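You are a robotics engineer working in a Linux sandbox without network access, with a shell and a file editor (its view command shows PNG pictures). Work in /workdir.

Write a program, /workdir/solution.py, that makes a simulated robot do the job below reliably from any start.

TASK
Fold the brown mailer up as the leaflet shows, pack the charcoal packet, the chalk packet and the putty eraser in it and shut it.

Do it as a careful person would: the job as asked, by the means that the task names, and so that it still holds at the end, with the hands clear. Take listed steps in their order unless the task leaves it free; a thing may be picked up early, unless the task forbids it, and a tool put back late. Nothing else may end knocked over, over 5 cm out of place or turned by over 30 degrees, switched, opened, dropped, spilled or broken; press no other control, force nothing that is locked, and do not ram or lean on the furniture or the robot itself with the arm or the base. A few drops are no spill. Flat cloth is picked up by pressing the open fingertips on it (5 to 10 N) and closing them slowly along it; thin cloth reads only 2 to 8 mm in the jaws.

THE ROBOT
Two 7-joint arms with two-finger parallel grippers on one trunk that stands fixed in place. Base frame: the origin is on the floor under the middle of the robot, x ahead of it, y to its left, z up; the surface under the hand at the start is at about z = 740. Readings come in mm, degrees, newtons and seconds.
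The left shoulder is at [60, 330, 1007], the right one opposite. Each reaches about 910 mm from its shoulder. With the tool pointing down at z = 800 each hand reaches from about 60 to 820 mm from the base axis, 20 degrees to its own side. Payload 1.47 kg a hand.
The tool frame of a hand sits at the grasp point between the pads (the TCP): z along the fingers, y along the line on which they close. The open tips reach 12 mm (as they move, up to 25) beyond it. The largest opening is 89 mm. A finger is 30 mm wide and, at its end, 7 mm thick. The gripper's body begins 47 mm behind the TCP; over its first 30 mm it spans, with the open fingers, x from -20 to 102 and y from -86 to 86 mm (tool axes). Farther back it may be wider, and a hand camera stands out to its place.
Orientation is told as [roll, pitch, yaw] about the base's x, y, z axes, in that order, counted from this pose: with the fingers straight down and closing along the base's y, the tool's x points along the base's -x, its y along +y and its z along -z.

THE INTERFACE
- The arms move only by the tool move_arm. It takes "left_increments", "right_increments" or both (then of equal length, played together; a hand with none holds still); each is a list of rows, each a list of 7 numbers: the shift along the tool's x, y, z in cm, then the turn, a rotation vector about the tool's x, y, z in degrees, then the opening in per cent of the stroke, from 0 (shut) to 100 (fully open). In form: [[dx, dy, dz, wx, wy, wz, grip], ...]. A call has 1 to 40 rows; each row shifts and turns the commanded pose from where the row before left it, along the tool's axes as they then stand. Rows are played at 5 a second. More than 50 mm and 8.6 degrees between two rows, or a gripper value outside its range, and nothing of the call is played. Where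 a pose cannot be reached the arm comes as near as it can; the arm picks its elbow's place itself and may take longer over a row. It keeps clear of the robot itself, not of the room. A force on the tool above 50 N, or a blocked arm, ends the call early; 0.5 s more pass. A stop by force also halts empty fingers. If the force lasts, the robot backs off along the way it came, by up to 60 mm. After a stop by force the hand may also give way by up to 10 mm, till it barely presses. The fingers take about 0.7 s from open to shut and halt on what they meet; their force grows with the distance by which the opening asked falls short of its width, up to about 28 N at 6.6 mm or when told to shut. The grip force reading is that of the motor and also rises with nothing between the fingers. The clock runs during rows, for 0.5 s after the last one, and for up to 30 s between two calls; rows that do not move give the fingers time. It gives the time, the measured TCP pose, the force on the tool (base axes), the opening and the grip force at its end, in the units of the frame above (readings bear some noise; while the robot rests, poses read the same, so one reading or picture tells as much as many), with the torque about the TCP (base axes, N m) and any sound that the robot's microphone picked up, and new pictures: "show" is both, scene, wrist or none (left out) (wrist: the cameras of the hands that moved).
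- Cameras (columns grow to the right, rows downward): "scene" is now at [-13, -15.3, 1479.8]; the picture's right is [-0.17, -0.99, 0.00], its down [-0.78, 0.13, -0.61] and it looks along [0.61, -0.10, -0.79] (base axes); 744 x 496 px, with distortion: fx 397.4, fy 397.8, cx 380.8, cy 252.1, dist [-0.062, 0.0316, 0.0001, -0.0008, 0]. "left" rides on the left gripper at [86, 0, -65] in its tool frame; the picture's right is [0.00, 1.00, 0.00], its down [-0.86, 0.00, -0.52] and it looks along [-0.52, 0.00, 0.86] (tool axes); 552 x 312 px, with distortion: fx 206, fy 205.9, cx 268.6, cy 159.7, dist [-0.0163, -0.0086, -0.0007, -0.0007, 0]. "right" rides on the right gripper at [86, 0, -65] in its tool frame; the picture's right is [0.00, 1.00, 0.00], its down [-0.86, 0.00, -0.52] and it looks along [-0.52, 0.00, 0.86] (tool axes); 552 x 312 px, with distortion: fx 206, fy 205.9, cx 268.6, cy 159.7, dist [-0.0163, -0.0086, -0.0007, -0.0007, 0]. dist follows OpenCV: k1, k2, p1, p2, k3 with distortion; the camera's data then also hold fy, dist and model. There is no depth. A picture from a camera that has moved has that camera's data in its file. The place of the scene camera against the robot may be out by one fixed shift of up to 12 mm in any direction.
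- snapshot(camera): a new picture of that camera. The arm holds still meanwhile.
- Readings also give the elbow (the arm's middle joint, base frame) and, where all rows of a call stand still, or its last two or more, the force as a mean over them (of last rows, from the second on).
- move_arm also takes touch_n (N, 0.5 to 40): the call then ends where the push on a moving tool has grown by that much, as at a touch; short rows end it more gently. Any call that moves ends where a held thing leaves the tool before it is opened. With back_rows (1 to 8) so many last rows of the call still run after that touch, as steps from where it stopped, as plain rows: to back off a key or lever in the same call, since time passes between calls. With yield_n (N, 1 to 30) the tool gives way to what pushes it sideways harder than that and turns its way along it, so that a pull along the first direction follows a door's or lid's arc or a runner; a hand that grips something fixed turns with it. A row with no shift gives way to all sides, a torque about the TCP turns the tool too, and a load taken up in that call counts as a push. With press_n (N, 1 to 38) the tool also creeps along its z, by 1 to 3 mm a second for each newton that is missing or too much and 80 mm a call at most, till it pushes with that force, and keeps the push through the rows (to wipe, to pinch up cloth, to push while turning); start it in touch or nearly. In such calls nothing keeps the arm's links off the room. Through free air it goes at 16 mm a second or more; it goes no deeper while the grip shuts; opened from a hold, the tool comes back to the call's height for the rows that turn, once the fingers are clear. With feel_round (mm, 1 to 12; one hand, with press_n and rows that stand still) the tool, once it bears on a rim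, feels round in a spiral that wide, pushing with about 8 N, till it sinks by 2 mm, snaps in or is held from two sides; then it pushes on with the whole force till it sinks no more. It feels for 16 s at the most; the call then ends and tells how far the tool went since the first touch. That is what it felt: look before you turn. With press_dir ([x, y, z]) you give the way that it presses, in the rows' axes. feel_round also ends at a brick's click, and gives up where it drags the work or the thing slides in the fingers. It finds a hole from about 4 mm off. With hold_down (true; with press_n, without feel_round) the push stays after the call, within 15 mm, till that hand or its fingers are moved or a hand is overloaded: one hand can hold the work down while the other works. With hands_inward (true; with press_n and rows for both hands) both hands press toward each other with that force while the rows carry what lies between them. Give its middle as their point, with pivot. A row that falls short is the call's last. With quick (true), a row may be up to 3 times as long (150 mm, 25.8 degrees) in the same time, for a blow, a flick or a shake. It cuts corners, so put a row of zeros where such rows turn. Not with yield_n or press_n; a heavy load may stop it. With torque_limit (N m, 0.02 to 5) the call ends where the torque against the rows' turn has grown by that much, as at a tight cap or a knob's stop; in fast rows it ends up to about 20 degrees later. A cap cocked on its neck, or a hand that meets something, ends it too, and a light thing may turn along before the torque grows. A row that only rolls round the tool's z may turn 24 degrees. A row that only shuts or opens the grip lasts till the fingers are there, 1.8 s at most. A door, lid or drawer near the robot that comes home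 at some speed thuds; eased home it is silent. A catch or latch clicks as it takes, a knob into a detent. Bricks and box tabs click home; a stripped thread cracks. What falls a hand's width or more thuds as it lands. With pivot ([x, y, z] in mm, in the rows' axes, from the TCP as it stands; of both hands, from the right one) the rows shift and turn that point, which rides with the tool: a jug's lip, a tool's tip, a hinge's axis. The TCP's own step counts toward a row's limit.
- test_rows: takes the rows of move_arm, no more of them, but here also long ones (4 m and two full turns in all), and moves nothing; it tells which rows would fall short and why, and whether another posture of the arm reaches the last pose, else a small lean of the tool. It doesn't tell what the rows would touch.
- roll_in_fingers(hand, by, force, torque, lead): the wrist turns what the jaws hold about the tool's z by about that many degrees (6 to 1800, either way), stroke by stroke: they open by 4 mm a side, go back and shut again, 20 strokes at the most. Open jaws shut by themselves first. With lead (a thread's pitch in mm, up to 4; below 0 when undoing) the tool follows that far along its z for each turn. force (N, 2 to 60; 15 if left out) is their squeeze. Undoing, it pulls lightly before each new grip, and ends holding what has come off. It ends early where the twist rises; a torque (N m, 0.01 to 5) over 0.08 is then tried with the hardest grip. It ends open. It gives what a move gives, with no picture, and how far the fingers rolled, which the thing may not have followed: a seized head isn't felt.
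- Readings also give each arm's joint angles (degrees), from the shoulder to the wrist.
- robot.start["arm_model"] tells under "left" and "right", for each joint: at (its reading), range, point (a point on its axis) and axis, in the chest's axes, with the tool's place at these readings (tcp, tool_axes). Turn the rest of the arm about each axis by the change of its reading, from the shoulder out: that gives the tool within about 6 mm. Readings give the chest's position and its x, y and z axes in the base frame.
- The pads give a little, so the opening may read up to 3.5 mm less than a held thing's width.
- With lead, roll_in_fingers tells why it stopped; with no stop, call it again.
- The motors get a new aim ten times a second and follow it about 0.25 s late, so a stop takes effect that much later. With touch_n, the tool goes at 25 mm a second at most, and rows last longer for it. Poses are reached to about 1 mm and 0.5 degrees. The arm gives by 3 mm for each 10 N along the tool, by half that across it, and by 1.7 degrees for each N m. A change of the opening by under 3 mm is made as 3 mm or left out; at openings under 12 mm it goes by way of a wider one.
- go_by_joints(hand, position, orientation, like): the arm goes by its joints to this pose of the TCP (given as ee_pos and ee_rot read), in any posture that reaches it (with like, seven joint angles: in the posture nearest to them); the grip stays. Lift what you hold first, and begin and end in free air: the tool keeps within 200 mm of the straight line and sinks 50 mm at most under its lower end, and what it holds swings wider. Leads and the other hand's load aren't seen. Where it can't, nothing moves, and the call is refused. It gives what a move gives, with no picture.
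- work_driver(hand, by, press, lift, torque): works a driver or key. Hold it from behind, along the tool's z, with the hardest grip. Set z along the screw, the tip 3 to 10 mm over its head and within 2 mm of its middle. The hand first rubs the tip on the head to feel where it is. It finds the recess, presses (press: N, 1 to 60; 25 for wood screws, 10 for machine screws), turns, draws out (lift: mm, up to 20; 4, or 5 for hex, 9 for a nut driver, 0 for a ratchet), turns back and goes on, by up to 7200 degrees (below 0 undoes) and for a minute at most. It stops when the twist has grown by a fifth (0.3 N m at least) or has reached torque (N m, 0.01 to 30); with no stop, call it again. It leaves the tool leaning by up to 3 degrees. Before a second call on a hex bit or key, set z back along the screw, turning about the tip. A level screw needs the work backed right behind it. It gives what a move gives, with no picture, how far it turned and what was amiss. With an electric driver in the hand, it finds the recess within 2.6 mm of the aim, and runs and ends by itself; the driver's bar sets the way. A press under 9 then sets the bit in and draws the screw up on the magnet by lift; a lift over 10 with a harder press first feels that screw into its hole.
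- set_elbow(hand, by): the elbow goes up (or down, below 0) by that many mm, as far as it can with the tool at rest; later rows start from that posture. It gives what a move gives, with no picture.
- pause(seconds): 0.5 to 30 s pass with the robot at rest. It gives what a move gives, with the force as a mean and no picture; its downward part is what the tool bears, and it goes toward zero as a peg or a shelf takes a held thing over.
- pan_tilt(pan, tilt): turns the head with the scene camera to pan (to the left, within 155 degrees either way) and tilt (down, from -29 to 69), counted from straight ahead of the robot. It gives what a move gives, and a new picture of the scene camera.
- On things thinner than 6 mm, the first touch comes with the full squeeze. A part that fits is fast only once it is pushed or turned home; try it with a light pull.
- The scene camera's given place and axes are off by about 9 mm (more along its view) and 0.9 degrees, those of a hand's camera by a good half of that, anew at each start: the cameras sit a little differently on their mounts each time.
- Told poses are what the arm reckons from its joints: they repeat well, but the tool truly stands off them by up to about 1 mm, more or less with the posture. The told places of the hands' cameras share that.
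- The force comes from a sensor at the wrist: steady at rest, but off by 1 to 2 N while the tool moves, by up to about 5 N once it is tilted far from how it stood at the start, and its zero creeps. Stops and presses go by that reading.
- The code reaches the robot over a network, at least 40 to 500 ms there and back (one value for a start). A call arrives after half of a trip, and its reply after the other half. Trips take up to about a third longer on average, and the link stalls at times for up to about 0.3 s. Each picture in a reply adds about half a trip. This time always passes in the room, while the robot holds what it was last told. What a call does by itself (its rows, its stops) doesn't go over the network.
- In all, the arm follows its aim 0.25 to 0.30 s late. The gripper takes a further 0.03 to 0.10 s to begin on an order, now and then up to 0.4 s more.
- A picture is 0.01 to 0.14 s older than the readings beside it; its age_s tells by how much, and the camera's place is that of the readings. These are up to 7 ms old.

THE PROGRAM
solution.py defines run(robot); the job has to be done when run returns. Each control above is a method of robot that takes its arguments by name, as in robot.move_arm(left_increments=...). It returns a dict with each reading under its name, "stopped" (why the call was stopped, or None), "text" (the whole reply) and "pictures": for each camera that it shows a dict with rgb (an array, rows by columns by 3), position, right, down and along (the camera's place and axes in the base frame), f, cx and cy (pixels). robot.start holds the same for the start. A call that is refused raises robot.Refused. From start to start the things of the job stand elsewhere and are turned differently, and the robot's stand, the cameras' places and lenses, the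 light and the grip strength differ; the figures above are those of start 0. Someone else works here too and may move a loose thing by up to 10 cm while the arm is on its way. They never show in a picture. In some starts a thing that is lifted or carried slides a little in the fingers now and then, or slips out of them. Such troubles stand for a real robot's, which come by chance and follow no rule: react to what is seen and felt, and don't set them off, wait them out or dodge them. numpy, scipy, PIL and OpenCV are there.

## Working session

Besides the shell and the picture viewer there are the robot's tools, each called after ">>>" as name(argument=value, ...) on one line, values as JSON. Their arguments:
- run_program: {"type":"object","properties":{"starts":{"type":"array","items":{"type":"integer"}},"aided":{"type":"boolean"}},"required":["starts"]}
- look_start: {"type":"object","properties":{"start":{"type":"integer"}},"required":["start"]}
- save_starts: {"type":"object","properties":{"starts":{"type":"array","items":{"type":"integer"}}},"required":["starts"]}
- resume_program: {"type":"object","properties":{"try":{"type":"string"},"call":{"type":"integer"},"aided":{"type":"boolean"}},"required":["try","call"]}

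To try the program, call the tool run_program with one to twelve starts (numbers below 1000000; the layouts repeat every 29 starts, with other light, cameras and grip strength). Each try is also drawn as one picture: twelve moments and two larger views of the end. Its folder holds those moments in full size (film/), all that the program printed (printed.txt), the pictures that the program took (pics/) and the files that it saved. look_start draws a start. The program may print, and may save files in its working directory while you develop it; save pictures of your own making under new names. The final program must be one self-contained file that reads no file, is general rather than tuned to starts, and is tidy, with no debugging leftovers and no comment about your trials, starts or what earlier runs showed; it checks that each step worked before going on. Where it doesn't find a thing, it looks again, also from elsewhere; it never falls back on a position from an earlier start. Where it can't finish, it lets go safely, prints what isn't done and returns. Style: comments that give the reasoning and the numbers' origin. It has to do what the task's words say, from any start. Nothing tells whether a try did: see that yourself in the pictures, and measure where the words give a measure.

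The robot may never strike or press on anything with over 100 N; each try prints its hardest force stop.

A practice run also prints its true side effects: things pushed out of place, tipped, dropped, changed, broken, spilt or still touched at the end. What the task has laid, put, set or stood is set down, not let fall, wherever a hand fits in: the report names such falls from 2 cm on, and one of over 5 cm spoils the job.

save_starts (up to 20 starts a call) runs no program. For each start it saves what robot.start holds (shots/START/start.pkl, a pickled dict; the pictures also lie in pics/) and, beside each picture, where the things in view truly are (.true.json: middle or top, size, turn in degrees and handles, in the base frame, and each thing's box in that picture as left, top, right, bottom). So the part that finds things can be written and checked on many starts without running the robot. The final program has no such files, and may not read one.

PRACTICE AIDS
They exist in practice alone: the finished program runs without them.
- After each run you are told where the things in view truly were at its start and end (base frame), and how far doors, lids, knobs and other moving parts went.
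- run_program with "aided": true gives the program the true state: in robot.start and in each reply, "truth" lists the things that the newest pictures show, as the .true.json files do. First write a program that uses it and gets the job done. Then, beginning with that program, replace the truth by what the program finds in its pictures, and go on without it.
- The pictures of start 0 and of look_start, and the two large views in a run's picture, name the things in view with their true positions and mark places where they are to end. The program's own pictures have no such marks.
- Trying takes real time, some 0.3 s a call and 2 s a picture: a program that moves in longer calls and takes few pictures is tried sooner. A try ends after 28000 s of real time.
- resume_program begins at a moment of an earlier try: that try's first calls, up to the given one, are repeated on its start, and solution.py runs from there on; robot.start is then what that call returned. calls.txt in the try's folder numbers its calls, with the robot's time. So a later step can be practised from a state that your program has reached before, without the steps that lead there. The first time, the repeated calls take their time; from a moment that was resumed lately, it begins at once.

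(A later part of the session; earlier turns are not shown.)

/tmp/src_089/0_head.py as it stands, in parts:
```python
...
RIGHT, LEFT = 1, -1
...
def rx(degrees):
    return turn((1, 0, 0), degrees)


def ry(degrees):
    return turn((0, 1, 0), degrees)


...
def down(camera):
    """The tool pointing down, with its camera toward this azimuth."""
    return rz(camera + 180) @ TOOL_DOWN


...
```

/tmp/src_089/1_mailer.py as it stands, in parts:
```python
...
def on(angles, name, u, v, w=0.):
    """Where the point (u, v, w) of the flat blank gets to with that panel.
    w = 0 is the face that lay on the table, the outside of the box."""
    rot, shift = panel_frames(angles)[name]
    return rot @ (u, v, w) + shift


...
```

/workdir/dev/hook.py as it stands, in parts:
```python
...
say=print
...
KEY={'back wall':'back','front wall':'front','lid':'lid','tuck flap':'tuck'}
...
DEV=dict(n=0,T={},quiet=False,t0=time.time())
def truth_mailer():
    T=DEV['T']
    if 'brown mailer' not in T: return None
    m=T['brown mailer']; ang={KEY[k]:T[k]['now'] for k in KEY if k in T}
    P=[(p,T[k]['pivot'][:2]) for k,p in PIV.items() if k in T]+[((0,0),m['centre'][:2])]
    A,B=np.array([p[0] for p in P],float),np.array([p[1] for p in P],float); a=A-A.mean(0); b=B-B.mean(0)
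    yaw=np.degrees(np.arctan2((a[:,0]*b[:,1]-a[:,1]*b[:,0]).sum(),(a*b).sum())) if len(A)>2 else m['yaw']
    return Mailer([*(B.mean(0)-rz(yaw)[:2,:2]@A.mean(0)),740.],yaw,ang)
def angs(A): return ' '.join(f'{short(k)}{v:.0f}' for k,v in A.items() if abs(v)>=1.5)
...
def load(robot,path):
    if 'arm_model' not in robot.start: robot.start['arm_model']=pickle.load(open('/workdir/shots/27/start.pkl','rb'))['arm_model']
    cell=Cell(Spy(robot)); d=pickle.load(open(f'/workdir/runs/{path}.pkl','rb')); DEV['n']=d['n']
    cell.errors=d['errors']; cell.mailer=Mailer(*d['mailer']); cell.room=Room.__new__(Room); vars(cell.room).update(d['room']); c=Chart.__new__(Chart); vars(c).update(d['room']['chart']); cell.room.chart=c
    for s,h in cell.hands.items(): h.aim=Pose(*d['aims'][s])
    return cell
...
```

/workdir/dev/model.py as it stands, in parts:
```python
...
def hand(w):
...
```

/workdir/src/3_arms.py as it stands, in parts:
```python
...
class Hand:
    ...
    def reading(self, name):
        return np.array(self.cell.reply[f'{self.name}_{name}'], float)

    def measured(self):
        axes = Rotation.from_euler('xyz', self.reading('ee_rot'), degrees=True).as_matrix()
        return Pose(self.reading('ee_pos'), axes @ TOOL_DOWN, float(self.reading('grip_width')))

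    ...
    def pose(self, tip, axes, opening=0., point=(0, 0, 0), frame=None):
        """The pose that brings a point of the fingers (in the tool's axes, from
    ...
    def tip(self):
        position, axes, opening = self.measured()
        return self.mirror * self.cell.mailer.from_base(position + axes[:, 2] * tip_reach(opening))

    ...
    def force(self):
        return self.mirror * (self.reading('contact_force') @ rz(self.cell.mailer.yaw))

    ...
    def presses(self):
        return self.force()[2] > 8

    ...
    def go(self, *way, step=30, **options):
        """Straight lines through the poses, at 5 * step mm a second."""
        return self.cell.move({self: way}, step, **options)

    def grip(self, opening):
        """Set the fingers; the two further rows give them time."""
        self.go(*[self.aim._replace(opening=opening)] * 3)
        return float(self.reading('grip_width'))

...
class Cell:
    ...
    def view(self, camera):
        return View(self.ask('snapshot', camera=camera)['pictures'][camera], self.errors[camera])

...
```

>>> run_program(starts=[392,86,316,601,616,654], aided=true)

```text
start 392: the program ran to its end; ended at 947 s after 563 calls; force stops 0; side effects: none; picture: runs/099_start392/film.png
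truly, at the start (base frame, mm): brown mailer middle [439.0, 296.0, 741.0], turned -55.0 degrees; charcoal packet middle [581.0, -252.0, 757.0], turned -157.0 degrees; brown mailer inside top [442.0, 299.0, 743.0], turned -55.0 degrees; chalk packet middle [552.0, -171.0, 757.0], turned -161.0 degrees; putty eraser middle [525.0, -94.0, 757.0], turned -164.0 degrees; goods board middle [553.0, -175.0, 750.0], turned -161.0 degrees; brown mailer front wall middle [368.0, 246.0, 741.0], turned to 0.0 degrees (shut 90.0, open 0.0); brown mailer left front ear middle [303.0, 338.0, 741.0], turned to -0.0 degrees (shut 90.0, open 0.0); brown mailer right front ear middle [434.0, 154.0, 741.0], turned to -0.0 degrees (shut 90.0, open 0.0); brown mailer left outer wall middle [364.0, 402.0, 741.0], turned to -0.0 degrees (shut 90.0, open 0.0); brown mailer back wall middle [511.0, 347.0, 741.0], turned to -0.0 degrees (shut 90.0, open 0.0); brown mailer right outer wall middle [514.0, 190.0, 741.0], turned to -0.0 degrees (shut 90.0, open 0.0); brown mailer left wall top middle [341.0, 435.0, 741.0], turned to 0.0 degrees (shut 90.0, open 0.0); brown mailer left back ear middle [444.0, 438.0, 741.0], turned to 0.0 degrees (shut 90.0, open 0.0); brown mailer right wall top middle [537.0, 158.0, 741.0], turned to 0.0 degrees (shut 90.0, open 0.0); brown mailer right back ear middle [575.0, 255.0, 741.0], turned to 0.0 degrees (shut 90.0, open 0.0)
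truly, at the end (base frame, mm): brown mailer right wall top middle [423.0, 106.0, 815.0], turned to 87.9 degrees (shut 90.0, open 0.0); brown mailer left wall top middle [433.0, 286.0, 814.0], turned to 92.6 degrees (shut 90.0, open 0.0); brown mailer right outer wall middle [422.0, 102.0, 778.0], turned to 89.6 degrees (shut 90.0, open 0.0); brown mailer right lid wing middle [425.0, 115.0, 786.0], turned to 93.9 degrees (shut 90.0, open 0.0); brown mailer left outer wall middle [434.0, 289.0, 778.0], turned to 89.6 degrees (shut 90.0, open 0.0); brown mailer left inner wall middle [433.0, 282.0, 779.0], turned to 86.9 degrees (shut 90.0, open 0.0); brown mailer lid middle [428.0, 196.0, 812.0], turned to 91.3 degrees (shut 90.0, open 0.0); goods board middle [553.0, -175.0, 750.0], turned -161.0 degrees; brown mailer front wall middle [376.0, 199.0, 778.0], turned to 89.3 degrees (shut 90.0, open 0.0); brown mailer back wall middle [479.0, 193.0, 778.0], turned to 91.0 degrees (shut 90.0, open 0.0)
truly, parts that move: brown mailer front wall turns from 90 (shut) to 0 (open) degrees: 0 at the start, 0 to 134.2 on the way, 89.3 at the end; brown mailer left front ear turns from 90 (shut) to 0 (open) degrees: -0 at the start, -0.1 to 139.2 on the way, 89.5 at the end; brown mailer right front ear turns from 90 (shut) to 0 (open) degrees: -0 at the start, -0.1 to 150.7 on the way, 89.5 at the end; brown mailer left outer wall turns from 90 (shut) to 0 (open) degrees: -0 at the start, -0 to 90.3 on the way, 89.6 at the end; brown mailer back wall turns from 90 (shut) to 0 (open) degrees: -0 at the start, -0 to 91.1 on the way, 91 at the end; brown mailer right outer wall turns from 90 (shut) to 0 (open) degrees: -0 at the start, -0 to 90.2 on the way, 89.6 at the end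; brown mailer left wall top turns from 90 (shut) to 0 (open) degrees: 0 at the start, 0 to 99.4 on the way, 92.6 at the end; brown mailer left back ear turns from 90 (shut) to 0 (open) degrees: 0 at the start, -1.2 to 136.3 on the way, 89.5 at the end
The putty eraser: it has moved. Trying again.
ALL DONE

start 86: the program ran to its end; ended at 1024 s after 555 calls; force stops 0; side effects: none; picture: runs/099_start86/film.png
truly, at the start (base frame, mm): brown mailer middle [435.0, 245.0, 741.0], turned -113.0 degrees; charcoal packet middle [540.0, -259.0, 757.0], turned 116.0 degrees; brown mailer inside top [439.0, 243.0, 743.0], turned -113.0 degrees; chalk packet middle [619.0, -226.0, 757.0], turned 113.0 degrees; putty eraser middle [695.0, -194.0, 757.0], turned 109.0 degrees; brown mailer right outer wall middle [385.0, 125.0, 741.0], turned to -0.0 degrees (shut 90.0, open 0.0); brown mailer right back ear middle [471.0, 107.0, 741.0], turned to 0.0 degrees (shut 90.0, open 0.0); brown mailer back wall middle [516.0, 211.0, 741.0], turned to -0.0 degrees (shut 90.0, open 0.0); brown mailer right wall top middle [369.0, 88.0, 741.0], turned to 0.0 degrees (shut 90.0, open 0.0); brown mailer right front ear middle [312.0, 174.0, 741.0], turned to -0.0 degrees (shut 90.0, open 0.0); brown mailer front wall middle [354.0, 279.0, 741.0], turned to -0.0 degrees (shut 90.0, open 0.0); brown mailer right inner wall middle [354.0, 52.0, 741.0], turned to 0.0 degrees (shut 90.0, open 0.0); brown mailer right lid wing middle [553.0, 77.0, 741.0], turned to 0.0 degrees (shut 90.0, open 0.0); brown mailer lid middle [596.0, 177.0, 741.0], turned to -0.0 degrees (shut 90.0, open 0.0); goods board middle [615.0, -228.0, 750.0], turned 113.0 degrees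; brown mailer left back ear middle [558.0, 315.0, 741.0], turned to 0.0 degrees (shut 90.0, open 0.0)
truly, at the end (base frame, mm): brown mailer middle [439.0, 123.0, 741.0], turned -89.0 degrees; brown mailer right wall top middle [441.0, 33.0, 815.0], turned to 82.5 degrees (shut 90.0, open 0.0); brown mailer left wall top middle [438.0, 213.0, 814.0], turned to 92.5 degrees (shut 90.0, open 0.0); brown mailer right outer wall middle [441.0, 29.0, 778.0], turned to 89.7 degrees (shut 90.0, open 0.0); brown mailer left outer wall middle [438.0, 216.0, 778.0], turned to 89.6 degrees (shut 90.0, open 0.0); brown mailer left inner wall middle [438.0, 209.0, 779.0], turned to 86.9 degrees (shut 90.0, open 0.0); brown mailer lid middle [440.0, 123.0, 812.0], turned to 91.4 degrees (shut 90.0, open 0.0); brown mailer front wall middle [387.0, 122.0, 778.0], turned to 89.3 degrees (shut 90.0, open 0.0); goods board middle [615.0, -228.0, 750.0], turned 113.0 degrees; brown mailer back wall middle [490.0, 124.0, 778.0], turned to 91.0 degrees (shut 90.0, open 0.0)
truly, parts that move: brown mailer right outer wall turns from 90 (shut) to 0 (open) degrees: -0 at the start, -0 to 90.3 on the way, 89.7 at the end; brown mailer right back ear turns from 90 (shut) to 0 (open) degrees: 0 at the start, -1.1 to 139.9 on the way, 89.5 at the end; brown mailer back wall turns from 90 (shut) to 0 (open) degrees: -0 at the start, -0 to 91.1 on the way, 91 at the end; brown mailer right wall top turns from 90 (shut) to 0 (open) degrees: 0 at the start, -0.4 to 95.9 on the way, 82.5 at the end; brown mailer right front ear turns from 90 (shut) to 0 (open) degrees: -0 at the start, -1.3 to 148.6 on the way, 89.5 at the end; brown mailer front wall turns from 90 (shut) to 0 (open) degrees: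 -0 at the start, -0 to 134.1 on the way, 89.3 at the end; brown mailer right inner wall turns from 90 (shut) to 0 (open) degrees: 0 at the start, 0 to 107.7 on the way, 96.9 at the end; brown mailer right lid wing turns from 90 (shut) to 0 (open) degrees: 0 at the start, 0 to 158.6 on the way, 94.4 at the end
ALL DONE

start 316: the program ran to its end; ended at 998 s after 545 calls; force stops 0; side effects: none; picture: runs/099_start316/film.png
truly, at the start (base frame, mm): brown mailer middle [328.0, 266.0, 741.0], turned -90.0 degrees; charcoal packet middle [429.0, -275.0, 757.0], turned -139.0 degrees; brown mailer inside top [332.0, 266.0, 743.0], turned -90.0 degrees; chalk packet middle [376.0, -207.0, 757.0], turned -142.0 degrees; putty eraser middle [326.0, -142.0, 757.0], turned -146.0 degrees; goods board middle [379.0, -210.0, 750.0], turned -142.0 degrees; brown mailer back wall middle [416.0, 266.0, 741.0], turned to -0.0 degrees (shut 90.0, open 0.0); brown mailer right back ear middle [414.0, 153.0, 741.0], turned to 0.0 degrees (shut 90.0, open 0.0); brown mailer lid middle [502.0, 265.0, 741.0], turned to -0.0 degrees (shut 90.0, open 0.0); brown mailer right outer wall middle [327.0, 136.0, 741.0], turned to -0.0 degrees (shut 90.0, open 0.0); brown mailer right lid wing middle [501.0, 156.0, 741.0], turned to 0.0 degrees (shut 90.0, open 0.0); brown mailer right wall top middle [327.0, 96.0, 741.0], turned to 0.0 degrees (shut 90.0, open 0.0); brown mailer left back ear middle [415.0, 379.0, 741.0], turned to 0.0 degrees (shut 90.0, open 0.0); brown mailer front wall middle [240.0, 267.0, 741.0], turned to -0.0 degrees (shut 90.0, open 0.0); brown mailer left lid wing middle [502.0, 374.0, 741.0], turned to 0.0 degrees (shut 90.0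, open 0.0); brown mailer right front ear middle [241.0, 154.0, 741.0], turned to -0.0 degrees (shut 90.0, open 0.0)
truly, at the end (base frame, mm): brown mailer right wall top middle [447.0, 71.0, 815.0], turned to 79.4 degrees (shut 90.0, open 0.0); brown mailer left wall top middle [418.0, 249.0, 814.0], turned to 92.9 degrees (shut 90.0, open 0.0); brown mailer right outer wall middle [447.0, 68.0, 778.0], turned to 89.7 degrees (shut 90.0, open 0.0); goods board middle [379.0, -210.0, 750.0], turned -142.0 degrees; brown mailer right inner wall middle [446.0, 75.0, 780.0], turned to 99.9 degrees (shut 90.0, open 0.0); brown mailer left outer wall middle [417.0, 253.0, 778.0], turned to 89.6 degrees (shut 90.0, open 0.0); brown mailer left inner wall middle [419.0, 246.0, 779.0], turned to 86.5 degrees (shut 90.0, open 0.0); brown mailer lid middle [433.0, 160.0, 812.0], turned to 91.4 degrees (shut 90.0, open 0.0); brown mailer front wall middle [381.0, 152.0, 778.0], turned to 89.3 degrees (shut 90.0, open 0.0)
truly, parts that move: brown mailer back wall turns from 90 (shut) to 0 (open) degrees: -0 at the start, -0 to 91.1 on the way, 91 at the end; brown mailer right back ear turns from 90 (shut) to 0 (open) degrees: 0 at the start, -1.1 to 142.9 on the way, 89.5 at the end; brown mailer lid turns from 90 (shut) to 0 (open) degrees: -0 at the start, -2.4 to 91.5 on the way, 91.4 at the end; brown mailer right outer wall turns from 90 (shut) to 0 (open) degrees: -0 at the start, -0 to 90.3 on the way, 89.7 at the end; brown mailer right lid wing turns from 90 (shut) to 0 (open) degrees: 0 at the start, 0 to 162.2 on the way, 96.8 at the end; brown mailer right wall top turns from 90 (shut) to 0 (open) degrees: 0 at the start, -0.4 to 89.4 on the way, 79.4 at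 the end; brown mailer left back ear turns from 90 (shut) to 0 (open) degrees: 0 at the start, -1.2 to 135.8 on the way, 89.5 at the end; brown mailer front wall turns from 90 (shut) to 0 (open) degrees: -0 at the start, -0 to 133.5 on the way, 89.3 at the end
ALL DONE

start 601: the program ran to its end; ended at 1068 s after 547 calls; force stops 0; side effects: none; picture: runs/099_start601/film.png
truly, at the start (base frame, mm): brown mailer middle [482.0, 220.0, 741.0], turned -105.0 degrees; charcoal packet middle [572.0, -239.0, 757.0], turned 145.0 degrees; brown mailer inside top [485.0, 218.0, 743.0], turned -105.0 degrees; chalk packet middle [626.0, -171.0, 757.0], turned 142.0 degrees; putty eraser middle [676.0, -107.0, 757.0], turned 138.0 degrees; brown mailer front wall middle [397.0, 243.0, 741.0], turned to -0.0 degrees (shut 90.0, open 0.0); brown mailer left front ear middle [428.0, 351.0, 741.0], turned to -0.0 degrees (shut 90.0, open 0.0); brown mailer right front ear middle [368.0, 134.0, 741.0], turned to -0.0 degrees (shut 90.0, open 0.0); brown mailer left outer wall middle [516.0, 345.0, 741.0], turned to -0.0 degrees (shut 90.0, open 0.0); brown mailer back wall middle [567.0, 196.0, 741.0], turned to -0.0 degrees (shut 90.0, open 0.0); brown mailer right outer wall middle [447.0, 94.0, 741.0], turned to -0.0 degrees (shut 90.0, open 0.0); brown mailer left wall top middle [527.0, 383.0, 741.0], turned to 0.0 degrees (shut 90.0, open 0.0); brown mailer left back ear middle [595.0, 305.0, 741.0], turned to 0.0 degrees (shut 90.0, open 0.0); brown mailer right back ear middle [535.0, 88.0, 741.0], turned to 0.0 degrees (shut 90.0, open 0.0); brown mailer right wall top middle [436.0, 56.0, 741.0], turned to 0.0 degrees (shut 90.0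, open 0.0); brown mailer left inner wall middle [537.0, 421.0, 741.0], turned to 0.0 degrees (shut 90.0, open 0.0)
truly, at the end (base frame, mm): brown mailer right wall top middle [418.0, 87.0, 815.0], turned to 83.7 degrees (shut 90.0, open 0.0); brown mailer left wall top middle [433.0, 267.0, 814.0], turned to 91.6 degrees (shut 90.0, open 0.0); brown mailer right outer wall middle [418.0, 84.0, 778.0], turned to 89.7 degrees (shut 90.0, open 0.0); brown mailer right lid wing middle [421.0, 98.0, 786.0], turned to 95.7 degrees (shut 90.0, open 0.0); brown mailer left outer wall middle [433.0, 270.0, 778.0], turned to 89.6 degrees (shut 90.0, open 0.0); brown mailer left inner wall middle [432.0, 263.0, 779.0], turned to 87.9 degrees (shut 90.0, open 0.0); brown mailer lid middle [426.0, 177.0, 812.0], turned to 91.4 degrees (shut 90.0, open 0.0); brown mailer front wall middle [374.0, 181.0, 778.0], turned to 89.3 degrees (shut 90.0, open 0.0); brown mailer back wall middle [476.0, 173.0, 778.0], turned to 91.0 degrees (shut 90.0, open 0.0); goods board middle [623.0, -174.0, 750.0], turned 142.0 degrees
truly, parts that move: brown mailer front wall turns from 90 (shut) to 0 (open) degrees: -0 at the start, -0 to 134.3 on the way, 89.3 at the end; brown mailer left front ear turns from 90 (shut) to 0 (open) degrees: -0 at the start, -0.3 to 139.1 on the way, 89.5 at the end; brown mailer right front ear turns from 90 (shut) to 0 (open) degrees: -0 at the start, -0.3 to 146.4 on the way, 89.5 at the end; brown mailer left outer wall turns from 90 (shut) to 0 (open) degrees: -0 at the start, -0 to 90.1 on the way, 89.6 at the end; brown mailer back wall turns from 90 (shut) to 0 (open) degrees: -0 at the start, -0 to 91.1 on the way, 91 at the end; brown mailer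 right outer wall turns from 90 (shut) to 0 (open) degrees: -0 at the start, -0 to 90.3 on the way, 89.7 at the end; brown mailer left wall top turns from 90 (shut) to 0 (open) degrees: 0 at the start, -0.1 to 99.2 on the way, 91.6 at the end; brown mailer left back ear turns from 90 (shut) to 0 (open) degrees: 0 at the start, -1.1 to 136.6 on the way, 89.5 at the end
ALL DONE

start 616: the program ran to its end; ended at 988 s after 575 calls; force stops 0; side effects: none; picture: runs/099_start616/film.png
truly, at the start (base frame, mm): brown mailer middle [299.0, 194.0, 741.0], turned -82.0 degrees; charcoal packet middle [462.0, -105.0, 757.0], turned 15.0 degrees; brown mailer inside top [303.0, 195.0, 743.0], turned -82.0 degrees; chalk packet middle [480.0, -189.0, 757.0], turned 12.0 degrees; putty eraser middle [497.0, -269.0, 757.0], turned 9.0 degrees; goods board middle [479.0, -185.0, 750.0], turned 12.0 degrees; brown mailer right lid wing middle [486.0, 111.0, 741.0], turned to 0.0 degrees (shut 90.0, open 0.0); brown mailer right back ear middle [401.0, 95.0, 741.0], turned to 0.0 degrees (shut 90.0, open 0.0); brown mailer lid middle [472.0, 219.0, 741.0], turned to -0.0 degrees (shut 90.0, open 0.0); brown mailer back wall middle [386.0, 207.0, 741.0], turned to -0.0 degrees (shut 90.0, open 0.0); brown mailer tuck flap middle [554.0, 231.0, 741.0], turned to -0.0 degrees (shut 90.0, open 0.0); brown mailer right outer wall middle [317.0, 65.0, 741.0], turned to -0.0 degrees (shut 90.0, open 0.0); brown mailer right wall top middle [323.0, 26.0, 741.0], turned to 0.0 degrees (shut 90.0, open 0.0); brown mailer left lid wing middle [455.0, 326.0, 741.0], turned to 0.0 degrees (shut 90.0, open 0.0); brown mailer right inner wall middle [329.0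, -13.0, 741.0], turned to 0.0 degrees (shut 90.0, open 0.0); brown mailer left back ear middle [369.0, 318.0, 741.0], turned to 0.0 degrees (shut 90.0, open 0.0)
truly, at the end (base frame, mm): brown mailer right wall top middle [413.0, 123.0, 815.0], turned to 82.3 degrees (shut 90.0, open 0.0); brown mailer left wall top middle [424.0, 303.0, 814.0], turned to 91.5 degrees (shut 90.0, open 0.0); brown mailer right outer wall middle [413.0, 119.0, 778.0], turned to 89.7 degrees (shut 90.0, open 0.0); brown mailer right lid wing middle [416.0, 134.0, 786.0], turned to 96.1 degrees (shut 90.0, open 0.0); brown mailer left outer wall middle [424.0, 306.0, 778.0], turned to 89.6 degrees (shut 90.0, open 0.0); brown mailer left inner wall middle [424.0, 299.0, 779.0], turned to 88.0 degrees (shut 90.0, open 0.0); goods board middle [479.0, -185.0, 750.0], turned 12.0 degrees; brown mailer lid middle [419.0, 213.0, 812.0], turned to 91.3 degrees (shut 90.0, open 0.0); brown mailer front wall middle [367.0, 216.0, 778.0], turned to 89.3 degrees (shut 90.0, open 0.0); brown mailer back wall middle [469.0, 210.0, 778.0], turned to 91.0 degrees (shut 90.0, open 0.0)
truly, parts that move: brown mailer right lid wing turns from 90 (shut) to 0 (open) degrees: 0 at the start, 0 to 161.5 on the way, 96.1 at the end; brown mailer right back ear turns from 90 (shut) to 0 (open) degrees: 0 at the start, -3.7 to 138.3 on the way, 89.5 at the end; brown mailer lid turns from 90 (shut) to 0 (open) degrees: -0 at the start, -2.8 to 91.5 on the way, 91.3 at the end; brown mailer back wall turns from 90 (shut) to 0 (open) degrees: -0 at the start, -0 to 91.1 on the way, 91 at the end; brown mailer tuck flap turns from 90 (shut) to 0 (open) degrees: -0 at the start, -0 to 130.4 on the way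, 88.3 at the end; brown mailer right outer wall turns from 90 (shut) to 0 (open) degrees: -0 at the start, -0 to 90.3 on the way, 89.7 at the end; brown mailer right wall top turns from 90 (shut) to 0 (open) degrees: 0 at the start, -0.3 to 98.8 on the way, 82.3 at the end; brown mailer left lid wing turns from 90 (shut) to 0 (open) degrees: 0 at the start, -6.3 to 155.9 on the way, 92.4 at the end
[229] TROUBLE the ears do not draw the long walls upright @ pinch_ears:1148 < fold_right_end:1262 r[255.1 -35.3 318.8]F[-0.8  1.   0.4] l[91.   3.7 10.1]F[0.3 1.3 1.6] B82 F87 Lbe90 Lfe90 d[-0.7 -0.3] 0.4
Trouble with the right end: the ears do not draw the long walls upright.
ALL DONE

start 654: the program ran to its end; ended at 608 s after 314 calls; force stops 0; side effects: none; picture: runs/099_start654/film.png
truly, at the start (base frame, mm): brown mailer middle [440.0, 212.0, 741.0], turned -86.0 degrees; charcoal packet middle [608.0, -323.0, 757.0], turned -135.0 degrees; brown mailer inside top [444.0, 212.0, 743.0], turned -86.0 degrees; chalk packet middle [551.0, -258.0, 757.0], turned -139.0 degrees; putty eraser middle [496.0, -197.0, 757.0], turned -142.0 degrees; brown mailer right outer wall middle [449.0, 82.0, 741.0], turned to -0.0 degrees (shut 90.0, open 0.0); brown mailer right wall top middle [452.0, 42.0, 741.0], turned to 0.0 degrees (shut 90.0, open 0.0); brown mailer right front ear middle [362.0, 93.0, 741.0], turned to -0.0 degrees (shut 90.0, open 0.0); brown mailer right back ear middle [535.0, 105.0, 741.0], turned to 0.0 degrees (shut 90.0, open 0.0); brown mailer front wall middle [353.0, 205.0, 741.0], turned to -0.0 degrees (shut 90.0, open 0.0); brown mailer back wall middle [528.0, 218.0, 741.0], turned to -0.0 degrees (shut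 90.0, open 0.0); brown mailer right inner wall middle [455.0, 3.0, 741.0], turned to 0.0 degrees (shut 90.0, open 0.0); brown mailer right lid wing middle [621.0, 115.0, 741.0], turned to 0.0 degrees (shut 90.0, open 0.0); brown mailer lid middle [614.0, 224.0, 741.0], turned to -0.0 degrees (shut 90.0, open 0.0); brown mailer left outer wall middle [431.0, 341.0, 741.0], turned to -0.0 degrees (shut 90.0, open 0.0); brown mailer left front ear middle [346.0, 318.0, 741.0], turned to -0.0 degrees (shut 90.0, open 0.0)
truly, at the end (base frame, mm): brown mailer middle [439.0, 120.0, 741.0], turned -90.0 degrees; charcoal packet middle [608.0, -323.0, 757.0], turned -135.0 degrees; brown mailer inside top [443.0, 120.0, 743.0], turned -90.0 degrees; chalk packet middle [551.0, -258.0, 757.0], turned -139.0 degrees; putty eraser middle [496.0, -197.0, 757.0], turned -142.0 degrees; brown mailer left lid wing middle [514.0, 229.0, 861.0], turned to 0.1 degrees (shut 90.0, open 0.0); brown mailer right lid wing middle [514.0, 11.0, 861.0], turned to 0.1 degrees (shut 90.0, open 0.0); brown mailer right wall top middle [439.0, -19.0, 802.0], turned to 40.5 degrees (shut 90.0, open 0.0); brown mailer right inner wall middle [439.0, 15.0, 817.0], turned to 69.6 degrees (shut 90.0, open 0.0); brown mailer tuck flap middle [530.0, 120.0, 943.0], turned to 0.1 degrees (shut 90.0, open 0.0); brown mailer left front ear middle [403.0, 213.0, 780.0], turned to 81.9 degrees (shut 90.0, open 0.0); brown mailer left inner wall middle [439.0, 329.0, 742.0], turned to 0.0 degrees (shut 90.0, open 0.0); brown mailer right outer wall middle [439.0, 4.0, 770.0], turned to 51.4 degrees (shut 90.0, open 0.0); brown mailer right front ear middle [403.0, 28.0, 780.0], turned to 85.6 degrees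 (shut 90.0, open 0.0); brown mailer left back ear middle [475.0, 213.0, 780.0], turned to 80.9 degrees (shut 90.0, open 0.0); brown mailer left wall top middle [439.0, 290.0, 742.0], turned to -0.0 degrees (shut 90.0, open 0.0)
truly, parts that move: brown mailer right outer wall turns from 90 (shut) to 0 (open) degrees: -0 at the start, -0 to 90.3 on the way, 51.4 at the end; brown mailer right wall top turns from 90 (shut) to 0 (open) degrees: 0 at the start, -0.3 to 74.6 on the way, 40.5 at the end; brown mailer right front ear turns from 90 (shut) to 0 (open) degrees: -0 at the start, -1.3 to 146.8 on the way, 85.6 at the end; brown mailer right back ear turns from 90 (shut) to 0 (open) degrees: 0 at the start, -3.7 to 139.3 on the way, 81.8 at the end; brown mailer front wall turns from 90 (shut) to 0 (open) degrees: -0 at the start, -0 to 133.6 on the way, 79.7 at the end; brown mailer back wall turns from 90 (shut) to 0 (open) degrees: -0 at the start, -0 to 85.2 on the way, 78.7 at the end; brown mailer right inner wall turns from 90 (shut) to 0 (open) degrees: 0 at the start, 0 to 116.6 on the way, 69.6 at the end; brown mailer right lid wing turns from 90 (shut) to 0 (open) degrees: 0 at the start, 0 to 0.1 on the way, 0.1 at the end
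[276] TROUBLE the right side wall does not lock @ fold_side_wall:1216 < fold_right_end:1264 r[76.4  4.6 58.3]F[ 0.9 -0.1  0.3] l[90.6  6.   9.9]F[ 0.8 -0.3  1.9] B80 Ro86 Rt43 Ri74 Rbe88 Rfe89 Lbe89 Lfe89 d[-0.2 -0.4] 0.5
Trouble with the right end: the right side wall does not lock.
[295] TROUBLE the mailer is not where or as it should be @ look:746 < look:1825 < look:1901 < pinch_ears:1128 < fold_right_end:1262 r[259.7 -40.9 319.6]F[-0.3  0.4  0.2] l[111.4   2.3 149.9]F[-0.1 -0.1  0.4] B79 F80 Ri70 Lbe81 Lfe82 d[-0.3 -1.6] -0.2
Trouble with the right end: the mailer is not where or as it should be.
[311] TROUBLE the mailer is not where or as it should be @ look:746 < look:1825 < look:1901 < pinch_ears:1128 < fold_right_end:1262 r[259.7 -39.8 319.6]F[-0.4  0.2 -0.2] l[109.1   0.6 149.8]F[0.2 0.  0.1] B79 F80 Ri70 Lbe81 Lfe82 d[-0.3 -1.6] -0.2
Trouble with the right end: the mailer is not where or as it should be.
GAVE UP right
```

```bash
cd /workdir
sed -n '/== ears/,/TROUBLE/p' runs/099_start654/log.txt | cut -c1-200; for s in 316 86 616; do echo $s; sed -n '/== ears/,/== left/p' runs/099_start$s/log.txt | grep -v "gauge\|held\|grip\|STRAIN" | cut -c1-150; done; grep -h NEAR runs/099*/log.txt | awk '{$1="";print}' | sed 's/\[.*\]//' | sort | uniq -c | sort -rn | head
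```

```text
== ears done at call 185 t=387s real=626s
[192] look n403 s0.30  | B70 F70 Lbe81 Lfe82 d[0.  0.2] 0.1
      MOVED [ 6.  -2.6] -0.1
[195] grip l 0 -> 3.2 25N
[201] look n319 s0.35  | B80 F83 Lbe87 Lfe86 d[-0.2 -0.2] 0.4
[210] look n323 s0.34  | B84 F88 Lbe88 Lfe88 d[-0.3  0. ] 0.2
[216] look n265 s0.29  | B85 F88 Lbe89 Lfe88 d[-0.5 -0.5] 0.0
[220] held r[68.7 22.1 30.9]F[ 0.8 -0.4  0.2] l[91.7  4.8  9. ]F[ 1.  -0.2 10.4] B85 F88 Rbe138 Lbe89 Lfe89 d[-1.5  0.8] 0.9
[225] gauge Rbe=82 40:-192/0/0 0:-376/-503/0 | B85 F88 Rbe82 Lbe89 Lfe89 d[-0.7  0.8] 0.0
[231] look n294 s0.27  | B85 F89 Lbe89 Lfe89 d[-1.   0.5] 0.1
[235] held r[ 71.4 -23.8  48.3]F[ 0.6  0.8 -0.2] l[91.2  5.1  9. ]F[-0.   0.3  8.9] B85 F89 Rbe82 Rfe145 Lbe89 Lfe89 d[-1.1 -1. ] -0.4
[240] gauge Rfe=82 40:0/0/0 0:0/-32/0 | B85 F89 Rbe82 Rfe86 Lbe89 Lfe89 d[-0.6 -0. ] 0.3
[249] look n337 s0.32  | B80 F90 Ro18 Rt8 Ri7 Lbe89 Lfe89 d[0.2 0.1] 0.3
[258] grip l 0 -> 3.2 25N
[266] grip l 0 -> 3.2 25N
[274] grip l 0 -> 3.2 25N
[276] TROUBLE the right side wall does not lock @ fold_side_wall:1216 < fold_right_end:1264 r[76.4  4.6 58.3]F[ 0.9 -0.1  0.3] l[90.6  6.   9.9]F[ 0.8 -0.3  1.9] B80 Ro86 Rt43 Ri74 Rbe88 Rfe89 Lbe89 L
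316
== ears done at call 187 t=369s real=612s
[194] look n362 s0.28  | B66 F70 Lbe79 Lfe82 d[ 0.7 -0.5] 0.1
      MOVED [ 5.4 -3.4] -0.0
[203] look n313 s0.35  | B77 F83 Lbe86 Lfe86 d[-0.4 -0.6] 0.5
[210] look n392 s0.28 F~85 | B83 F88 Lbe89 Lfe89 d[0.  0.2] -0.2
[216] look n254 s0.28  | B83 F88 Lbe89 Lfe89 d[ 0.7 -0.7] 0.2
[231] look n280 s0.23  | B83 F88 Lbe89 Lfe89 d[-0.2  0.4] 0.1
[249] look n288 s0.31  | B83 F88 Ro18 Rt8 Ri8 Lbe90 Lfe89 d[ 0.4 -0.2] 0.1
   >264 move heard: click
== right done at call 271 t=525s real=962s
[277] look n419 s0.39  | B88 F88 Ro90 Rt81 Ri99 Rbe90 Rfe90 d[-0.2 -0.3] 0.2
[289] look n227 s0.32 Li~2 | B88 F88 Ro90 Rt81 Ri99 Rbe90 Rfe90 Lo16 Lt8 Li7 d[ 0.1 -1. ] 0.3
   >296 move heard: click
== left done at call 305 t=601s real=1076s
86
== ears done at call 193 t=376s real=648s
[200] look n312 s0.43  | B67 F70 Lbe79 Lfe82 d[ 0.3 -0. ] 0.0
[209] look n257 s0.35  | B77 F82 Lbe87 Lfe87 d[-0.5 -0. ] 0.1
      MOVED [5. 1.] 0.6
[218] look n335 s0.32  | B85 F90 Lbe88 Lfe88 d[-0.6  1. ] 0.0
[224] look n256 s0.30  | B85 F90 Lbe89 Lfe88 d[0.1 0.2] -0.0
[239] look n242 s0.32  | B85 F90 Lbe89 Lfe89 d[-1.3  1. ] 0.1
[257] look n260 s0.31  | B85 F90 Ro17 Rt8 Ri8 Lbe90 Lfe89 d[0.7 0.5] 0.1
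   >273 move heard: click
== right done at call 280 t=536s real=1005s
[286] look n404 s0.43  | B88 F88 Ro90 Rt82 Ri98 Rbe89 Rfe90 d[-0.5  1.2] 0.4
[298] look n186 s0.35 Lo~21 Li~2 | B88 F88 Ro90 Rt82 Ri98 Rbe90 Rfe90 Lo17 Lt8 Li7 d[ 1.6 -0.4] -0.1
   >305 move heard: click
== left done at call 314 t=615s real=1126s
616
== ears done at call 180 t=353s real=578s
[187] look n348 s0.46  | B66 F69 Lbe81 Lfe82 d[ 1.3 -0.3] 0.6
[196] look n290 s0.26  | B78 F83 Lbe88 Lfe88 d[-0.5 -0.3] 0.6
[202] look n293 s0.34  | B82 F86 Lbe90 Lfe90 d[-0.4 -0.4] 0.6
[210] look n286 s0.38  | B82 F87 Lbe90 Lfe90 d[-0.3 -0.3] 0.4
[219] look n276 s0.35  | B82 F87 Lbe90 Lfe90 d[-0.2  0. ] 0.2
[228] look n280 s0.41  | B82 F87 Lbe90 Lfe90 d[-0.7 -0.3] 0.4
[229] TROUBLE the ears do not draw the long walls upright @ pinch_ears:1148 < fold_right_end:1262 r[255.1 -35.3 318.8]F[-0.8  1.   0.4] l[91.   3.7 10
Trouble with the right end: the ears do not draw the long walls upright.
[240] look n395 s0.37  | B78 F80 Lbe81 Lfe82 d[ 0.2 -0.6] 0.7
[249] look n302 s0.30  | B85 F88 Lbe90 Lfe89 d[-0.5  0. ] 0.3
[255] look n245 s0.32  | B85 F88 Lbe90 Lfe90 d[-0.2 -0.6] 0.4
   ~267 NEAR r [ 64.  -0. -11. 130.   9.  43. 137.] go < fold_ears < fold_right_end
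[270] look n272 s0.28 F~84 | B86 F89 Lbe90 Lfe90 d[-0.7  0.9] 0.5
   ~275 NEAR r [ 59.   4. -14. 124.  11.  45. 129.] go < fold_ears < fold_right_end
[288] look n312 s0.43 F~87 Ri~3 | B86 F90 Ro18 Rt8 Ri8 Lbe90 Lfe90 d[ 0.1 -1.2] 0.4
   >295 move heard: click
   ~298 NEAR r [  48.   -3.    1.  130.  -17.   45. -118.] go < withdraw < leave_wall
== right done at call 302 t=532s real=991s
[308] look n486 s0.43  | B88 F88 Ro90 Rt82 Ri97 Rbe89 Rfe89 Lfe82 d[1.6 0.6] 0.7
[320] look n221 s0.26  | B88 F88 Ro90 Rt83 Ri97 Rfe90 Lo17 Lt8 Li7 d[0.2 0.9] 0.7
   >327 move heard: click
== left done at call 336 t=609s real=1105s
      8  NEAR l  go < lower_lid < shut_lid
      3  NEAR r  go < withdraw < leave_wall
      3  NEAR r  go < fold_front_wall < wrapped
      3  NEAR r  go < fold_ears < fold_right_end
      2  NEAR r  go < withdraw < fold_wing
      2  NEAR r  go < fold_wing < wrapped
      2  NEAR l  go < fold_wing < wrapped
      1  NEAR r  go < grip < grip
      1  NEAR l  go < withdraw < fold_wing
```

```bash
cd /workdir && cat > dev/side.py <<'E'
class SW:
    "side-wall test bed: finger under the right flap"
    def __init__(s,robot,run,n):
        DEV['aided']=True; DEV['loud']=True
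        s.cell=cell=load(robot,run+'/state_ears'); DEV['n']=n; cell.view('scene'); cell.mailer=truth_mailer()
        s.hand,s.holder=cell.hands[RIGHT],cell.hands[LEFT]
        for h in cell.hands.values(): h.aim=h.measured()._replace(opening=0)
    def flap(s,outer,top,inner,along): return on({('outer',1):outer,('top',1):top,('inner',1):inner},('inner',1),173+along,2)
    def finger(s,tip): return s.hand.pose(tip,rx(15)@ry(45)@down(-90),0,(0,6,0))
    def rolled(s,angle,along,tilt,outside):
        top=min(angle-10,90); tip=s.flap(90,top,angle-top,along); opening=max(0,(outside-tip[0])/np.cos(np.radians(tilt)))
        return s.hand.pose(tip,rx(15)@ry(tilt)@down(-90),opening,(0,opening/2,0))
    def raising(s): return [s.finger(s.flap(o,4,4,a)) for o,a in((40,52),(60,50),(80,33),(90,25))]
    def rolling(s): return [s.rolled(*p) for p in((6,25,45,126),(30,25,45,113),(50,25,45,103),(65,26,42,97),(80,28,38,96),(100,33,28,96),(120,40,18,96),(135,46,10,96),(150,50,3,96),(160,54,0,96))]
    def astride(s,w,opening): return s.hand.pose((94.7-max(opening,9.2)/2,2,w),rx(15)@down(-90),opening)
    def show(s,tag):
        c=s.cell; c.view('scene'); A=dict(truth_mailer().angles)
        if ('top',1) not in A or 'back' not in A:
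            for cam in('right','left'):
                A.update({KEY[k]:t['now'] for t in c.robot.snapshot(camera=cam)['truth'] for k in[t['name'].replace('brown mailer ','')] if k in KEY})
        say(f"{tag}:",angs({k:v for k,v in A.items() if isinstance(k,str) or k[1]==1}),f"r{s.hand.tip()} F{s.hand.force()} o{float(s.hand.reading('grip_width')):.1f} | l w{s.holder.tip()[2]:.1f} F{s.holder.force()[2]:.0f}")
E
cat dev/side.py - <<'E' | ./b.sh
def run(robot):
    s=SW(robot,'099_start654',249); hand,holder=s.hand,s.holder; s.show('start')
    hand.go(*s.raising(),step=10); R=s.rolling()
    for a,b in((0,2),(2,3),(3,4),(4,5),(5,6),(6,8),(8,10)): hand.go(*R[a:b],step=4); s.show(f'roll{b}')
    hand.go(*(s.astride(23,o) for o in(20,12,0,0)),step=2); s.show('squeezed')
    holder.grip(24); hand.go(*[s.astride(23,9.5)]*4); s.show('eased')
    for w in(10,4,-2,-8): hand.go(s.astride(w,9.5),s.astride(w,9.5),step=2); s.show(f'press {w}')
    for o in(0,12,15): hand.go(*[s.astride(-8,o)]*4,step=2); s.show(f'opening {o}')
E
```

```text
(no output)
```

>>> resume_program(try="099_start654", call=249, aided=true)

```text
start 654: the program crashed; ended at 539 s after 33 calls; force stops 1, the hardest at 52 N; side effects: mailer left front ear is still touched; mailer right side is still touched; mailer right roll is still touched; mailer right inner is still touched; picture: runs/100_start654/film.png
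truly, at the start (base frame, mm): brown mailer middle [440.0, 212.0, 741.0], turned -86.0 degrees; charcoal packet middle [608.0, -323.0, 757.0], turned -135.0 degrees; brown mailer inside top [444.0, 212.0, 743.0], turned -86.0 degrees; chalk packet middle [551.0, -258.0, 757.0], turned -139.0 degrees; putty eraser middle [496.0, -197.0, 757.0], turned -142.0 degrees; brown mailer right outer wall middle [449.0, 82.0, 741.0], turned to -0.0 degrees (shut 90.0, open 0.0); brown mailer right wall top middle [452.0, 42.0, 741.0], turned to 0.0 degrees (shut 90.0, open 0.0); brown mailer right front ear middle [362.0, 93.0, 741.0], turned to -0.0 degrees (shut 90.0, open 0.0); brown mailer right back ear middle [535.0, 105.0, 741.0], turned to 0.0 degrees (shut 90.0, open 0.0); brown mailer front wall middle [353.0, 205.0, 741.0], turned to -0.0 degrees (shut 90.0, open 0.0); brown mailer back wall middle [528.0, 218.0, 741.0], turned to -0.0 degrees (shut 90.0, open 0.0); brown mailer right inner wall middle [455.0, 3.0, 741.0], turned to 0.0 degrees (shut 90.0, open 0.0); brown mailer right lid wing middle [621.0, 115.0, 741.0], turned to 0.0 degrees (shut 90.0, open 0.0); brown mailer lid middle [614.0, 224.0, 741.0], turned to -0.0 degrees (shut 90.0, open 0.0); brown mailer left outer wall middle [431.0, 341.0, 741.0], turned to -0.0 degrees (shut 90.0, open 0.0); brown mailer left front ear middle [346.0, 318.0, 741.0], turned to -0.0 degrees (shut 90.0, open 0.0)
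truly, at the end (base frame, mm): brown mailer middle [440.0, 123.0, 741.0], turned -90.0 degrees; charcoal packet middle [608.0, -323.0, 757.0], turned -135.0 degrees; brown mailer inside top [444.0, 123.0, 743.0], turned -90.0 degrees; chalk packet middle [551.0, -258.0, 757.0], turned -139.0 degrees; putty eraser middle [496.0, -197.0, 757.0], turned -142.0 degrees; brown mailer right inner wall middle [440.0, 37.0, 781.0], turned to 110.5 degrees (shut 90.0, open 0.0); brown mailer right outer wall middle [440.0, 30.0, 778.0], turned to 90.3 degrees (shut 90.0, open 0.0); brown mailer right front ear middle [410.0, 33.0, 778.0], turned to 89.9 degrees (shut 90.0, open 0.0); brown mailer left front ear middle [409.0, 215.0, 778.0], turned to 84.7 degrees (shut 90.0, open 0.0); brown mailer right wall top middle [440.0, 33.0, 816.0], turned to 67.4 degrees (shut 90.0, open 0.0); brown mailer left back ear middle [475.0, 217.0, 780.0], turned to 80.1 degrees (shut 90.0, open 0.0); brown mailer left outer wall middle [439.0, 253.0, 742.0], turned to 0.1 degrees (shut 90.0, open 0.0); brown mailer left wall top middle [439.0, 293.0, 742.0], turned to -0.1 degrees (shut 90.0, open 0.0); brown mailer front wall middle [386.0, 123.0, 778.0], turned to 87.3 degrees (shut 90.0, open 0.0); brown mailer back wall middle [497.0, 123.0, 778.0], turned to 80.1 degrees (shut 90.0, open 0.0); brown mailer right lid wing middle [512.0, 14.0, 862.0], turned to 0.1 degrees (shut 90.0, open 0.0)
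truly, parts that move: brown mailer right outer wall turns from 90 (shut) to 0 (open) degrees: -0 at the start, -0 to 90.4 on the way, 90.3 at the end; brown mailer right wall top turns from 90 (shut) to 0 (open) degrees: 0 at the start, -0.3 to 69.2 on the way, 67.4 at the end; brown mailer right front ear turns from 90 (shut) to 0 (open) degrees: -0 at the start, -1.2 to 147.1 on the way, 89.9 at the end; brown mailer right back ear turns from 90 (shut) to 0 (open) degrees: 0 at the start, -3.7 to 142.1 on the way, 89.9 at the end; brown mailer front wall turns from 90 (shut) to 0 (open) degrees: -0 at the start, -0 to 133.4 on the way, 87.3 at the end; brown mailer back wall turns from 90 (shut) to 0 (open) degrees: -0 at the start, -0 to 87.1 on the way, 80.1 at the end; brown mailer right inner wall turns from 90 (shut) to 0 (open) degrees: 0 at the start, 0 to 116 on the way, 110.5 at the end; brown mailer right lid wing turns from 90 (shut) to 0 (open) degrees: 0 at the start, 0 to 0.1 on the way, 0.1 at the end
start: B80 F88 Ro17 Rt8 Ri8 r[229.9   2.3  44.8] F[ 0.7  0.3 -0.3] o0.0 | l w9.1 F1
roll2: F88 Ro90 Rt20 Ri12 Rbe90 Rfe90 B80 r[96.3  6.  87.6] F[ 2.5 -0.2  1.2] o47.5 | l w9.5 F1
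roll3: B80 F88 Ro90 Rt40 Ri12 Rbe90 Rfe90 r[86.5  5.9 82.2] F[ 1.9 -0.5  1.6] o44.8 | l w9.5 F2
roll4: B80 F88 Ro90 Rt56 Ri12 Rbe90 Rfe90 r[81.2  5.2 77.2] F[ 2.1 -0.6  1.6] o44.8 | l w9.5 F2
roll5: B80 F88 Ro90 Rt68 Ri16 Rbe90 Rfe90 r[77.   4.7 70.7] F[ 1.5 -0.5  3.6] o45.2 | l w9.5 F2
roll6: F88 Ro90 Rt68 Ri39 Rbe90 Rfe90 B80 r[73.8  4.3 60.3] F[0.4 0.  2.3] o48.5 | l w9.5 F1
roll8: B80 F88 Ro90 Rt67 Ri71 Rfe90 r[73.8  2.9 40.4] F[-0.7  0.2  1.7] o42.8 | l w9.6 F2
roll10: B80 F88 Ro90 Rt66 Ri95 Rfe90 r[80.7  2.3 24.7] F[-0.9  0.1  1. ] o29.2 | l w9.7 F2
squeezed: B80 F88 Ro90 Rt66 Ri114 Rfe90 r[89.3  2.4 22.9] F[1.1 0.8 2.8] o9.2 | l w9.5 F2
eased: B80 F88 Ro90 Rt64 Ri116 Rfe90 r[89.6  1.6 22.5] F[-1.4  0.1 -0.1] o9.5 | l w9.5 F2
press 10: B80 F88 Ro90 Rt65 Ri114 Rfe90 r[89.2  2.1 15.8] F[ 4.5 -3.3 13.7] o9.5 | l w9.5 F1
press 4: B80 F88 Ro90 Rt68 Ri111 Rfe90 r[88.3  2.  15.1] F[ 8.8 -5.6 24.5] o10.5 | l w9.6 F1
press -2: B80 F88 Ro90 Rt69 Ri110 Rfe90 r[88.   1.9 14.6] F[12.3 -7.3 37.1] o10.5 | l w9.6 F1
   >282 move stopped in row 4 (right hand): the force on the tool passed its limit at 52 N (the readings are from after the stop); the commanded pose is now the measured one
Traceback (most recent call last):
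  File "solution.py", line 1962, in run
    for w in(10,4,-2,-8): hand.go(s.astride(w,9.5),s.astride(w,9.5),step=2); s.show(f'press {w}')
                          ~~~~~~~^^^^^^^^^^^^^^^^^^^^^^^^^^^^^^^^^^^^^^^^^^
  File "solution.py", line 565, in go
    return self.cell.move({self: way}, step, **options)
           ~~~~~~~~~~~~~~^^^^^^^^^^^^^^^^^^^^^^^^^^^^^^
  File "solution.py", line 708, in move
    raise Trouble(stop)
<run_path>.Trouble: stopped in row 4 (right hand): the force on the tool passed its limit at 52 N (the readings are from after the stop); the commanded pose is now the measured one
```

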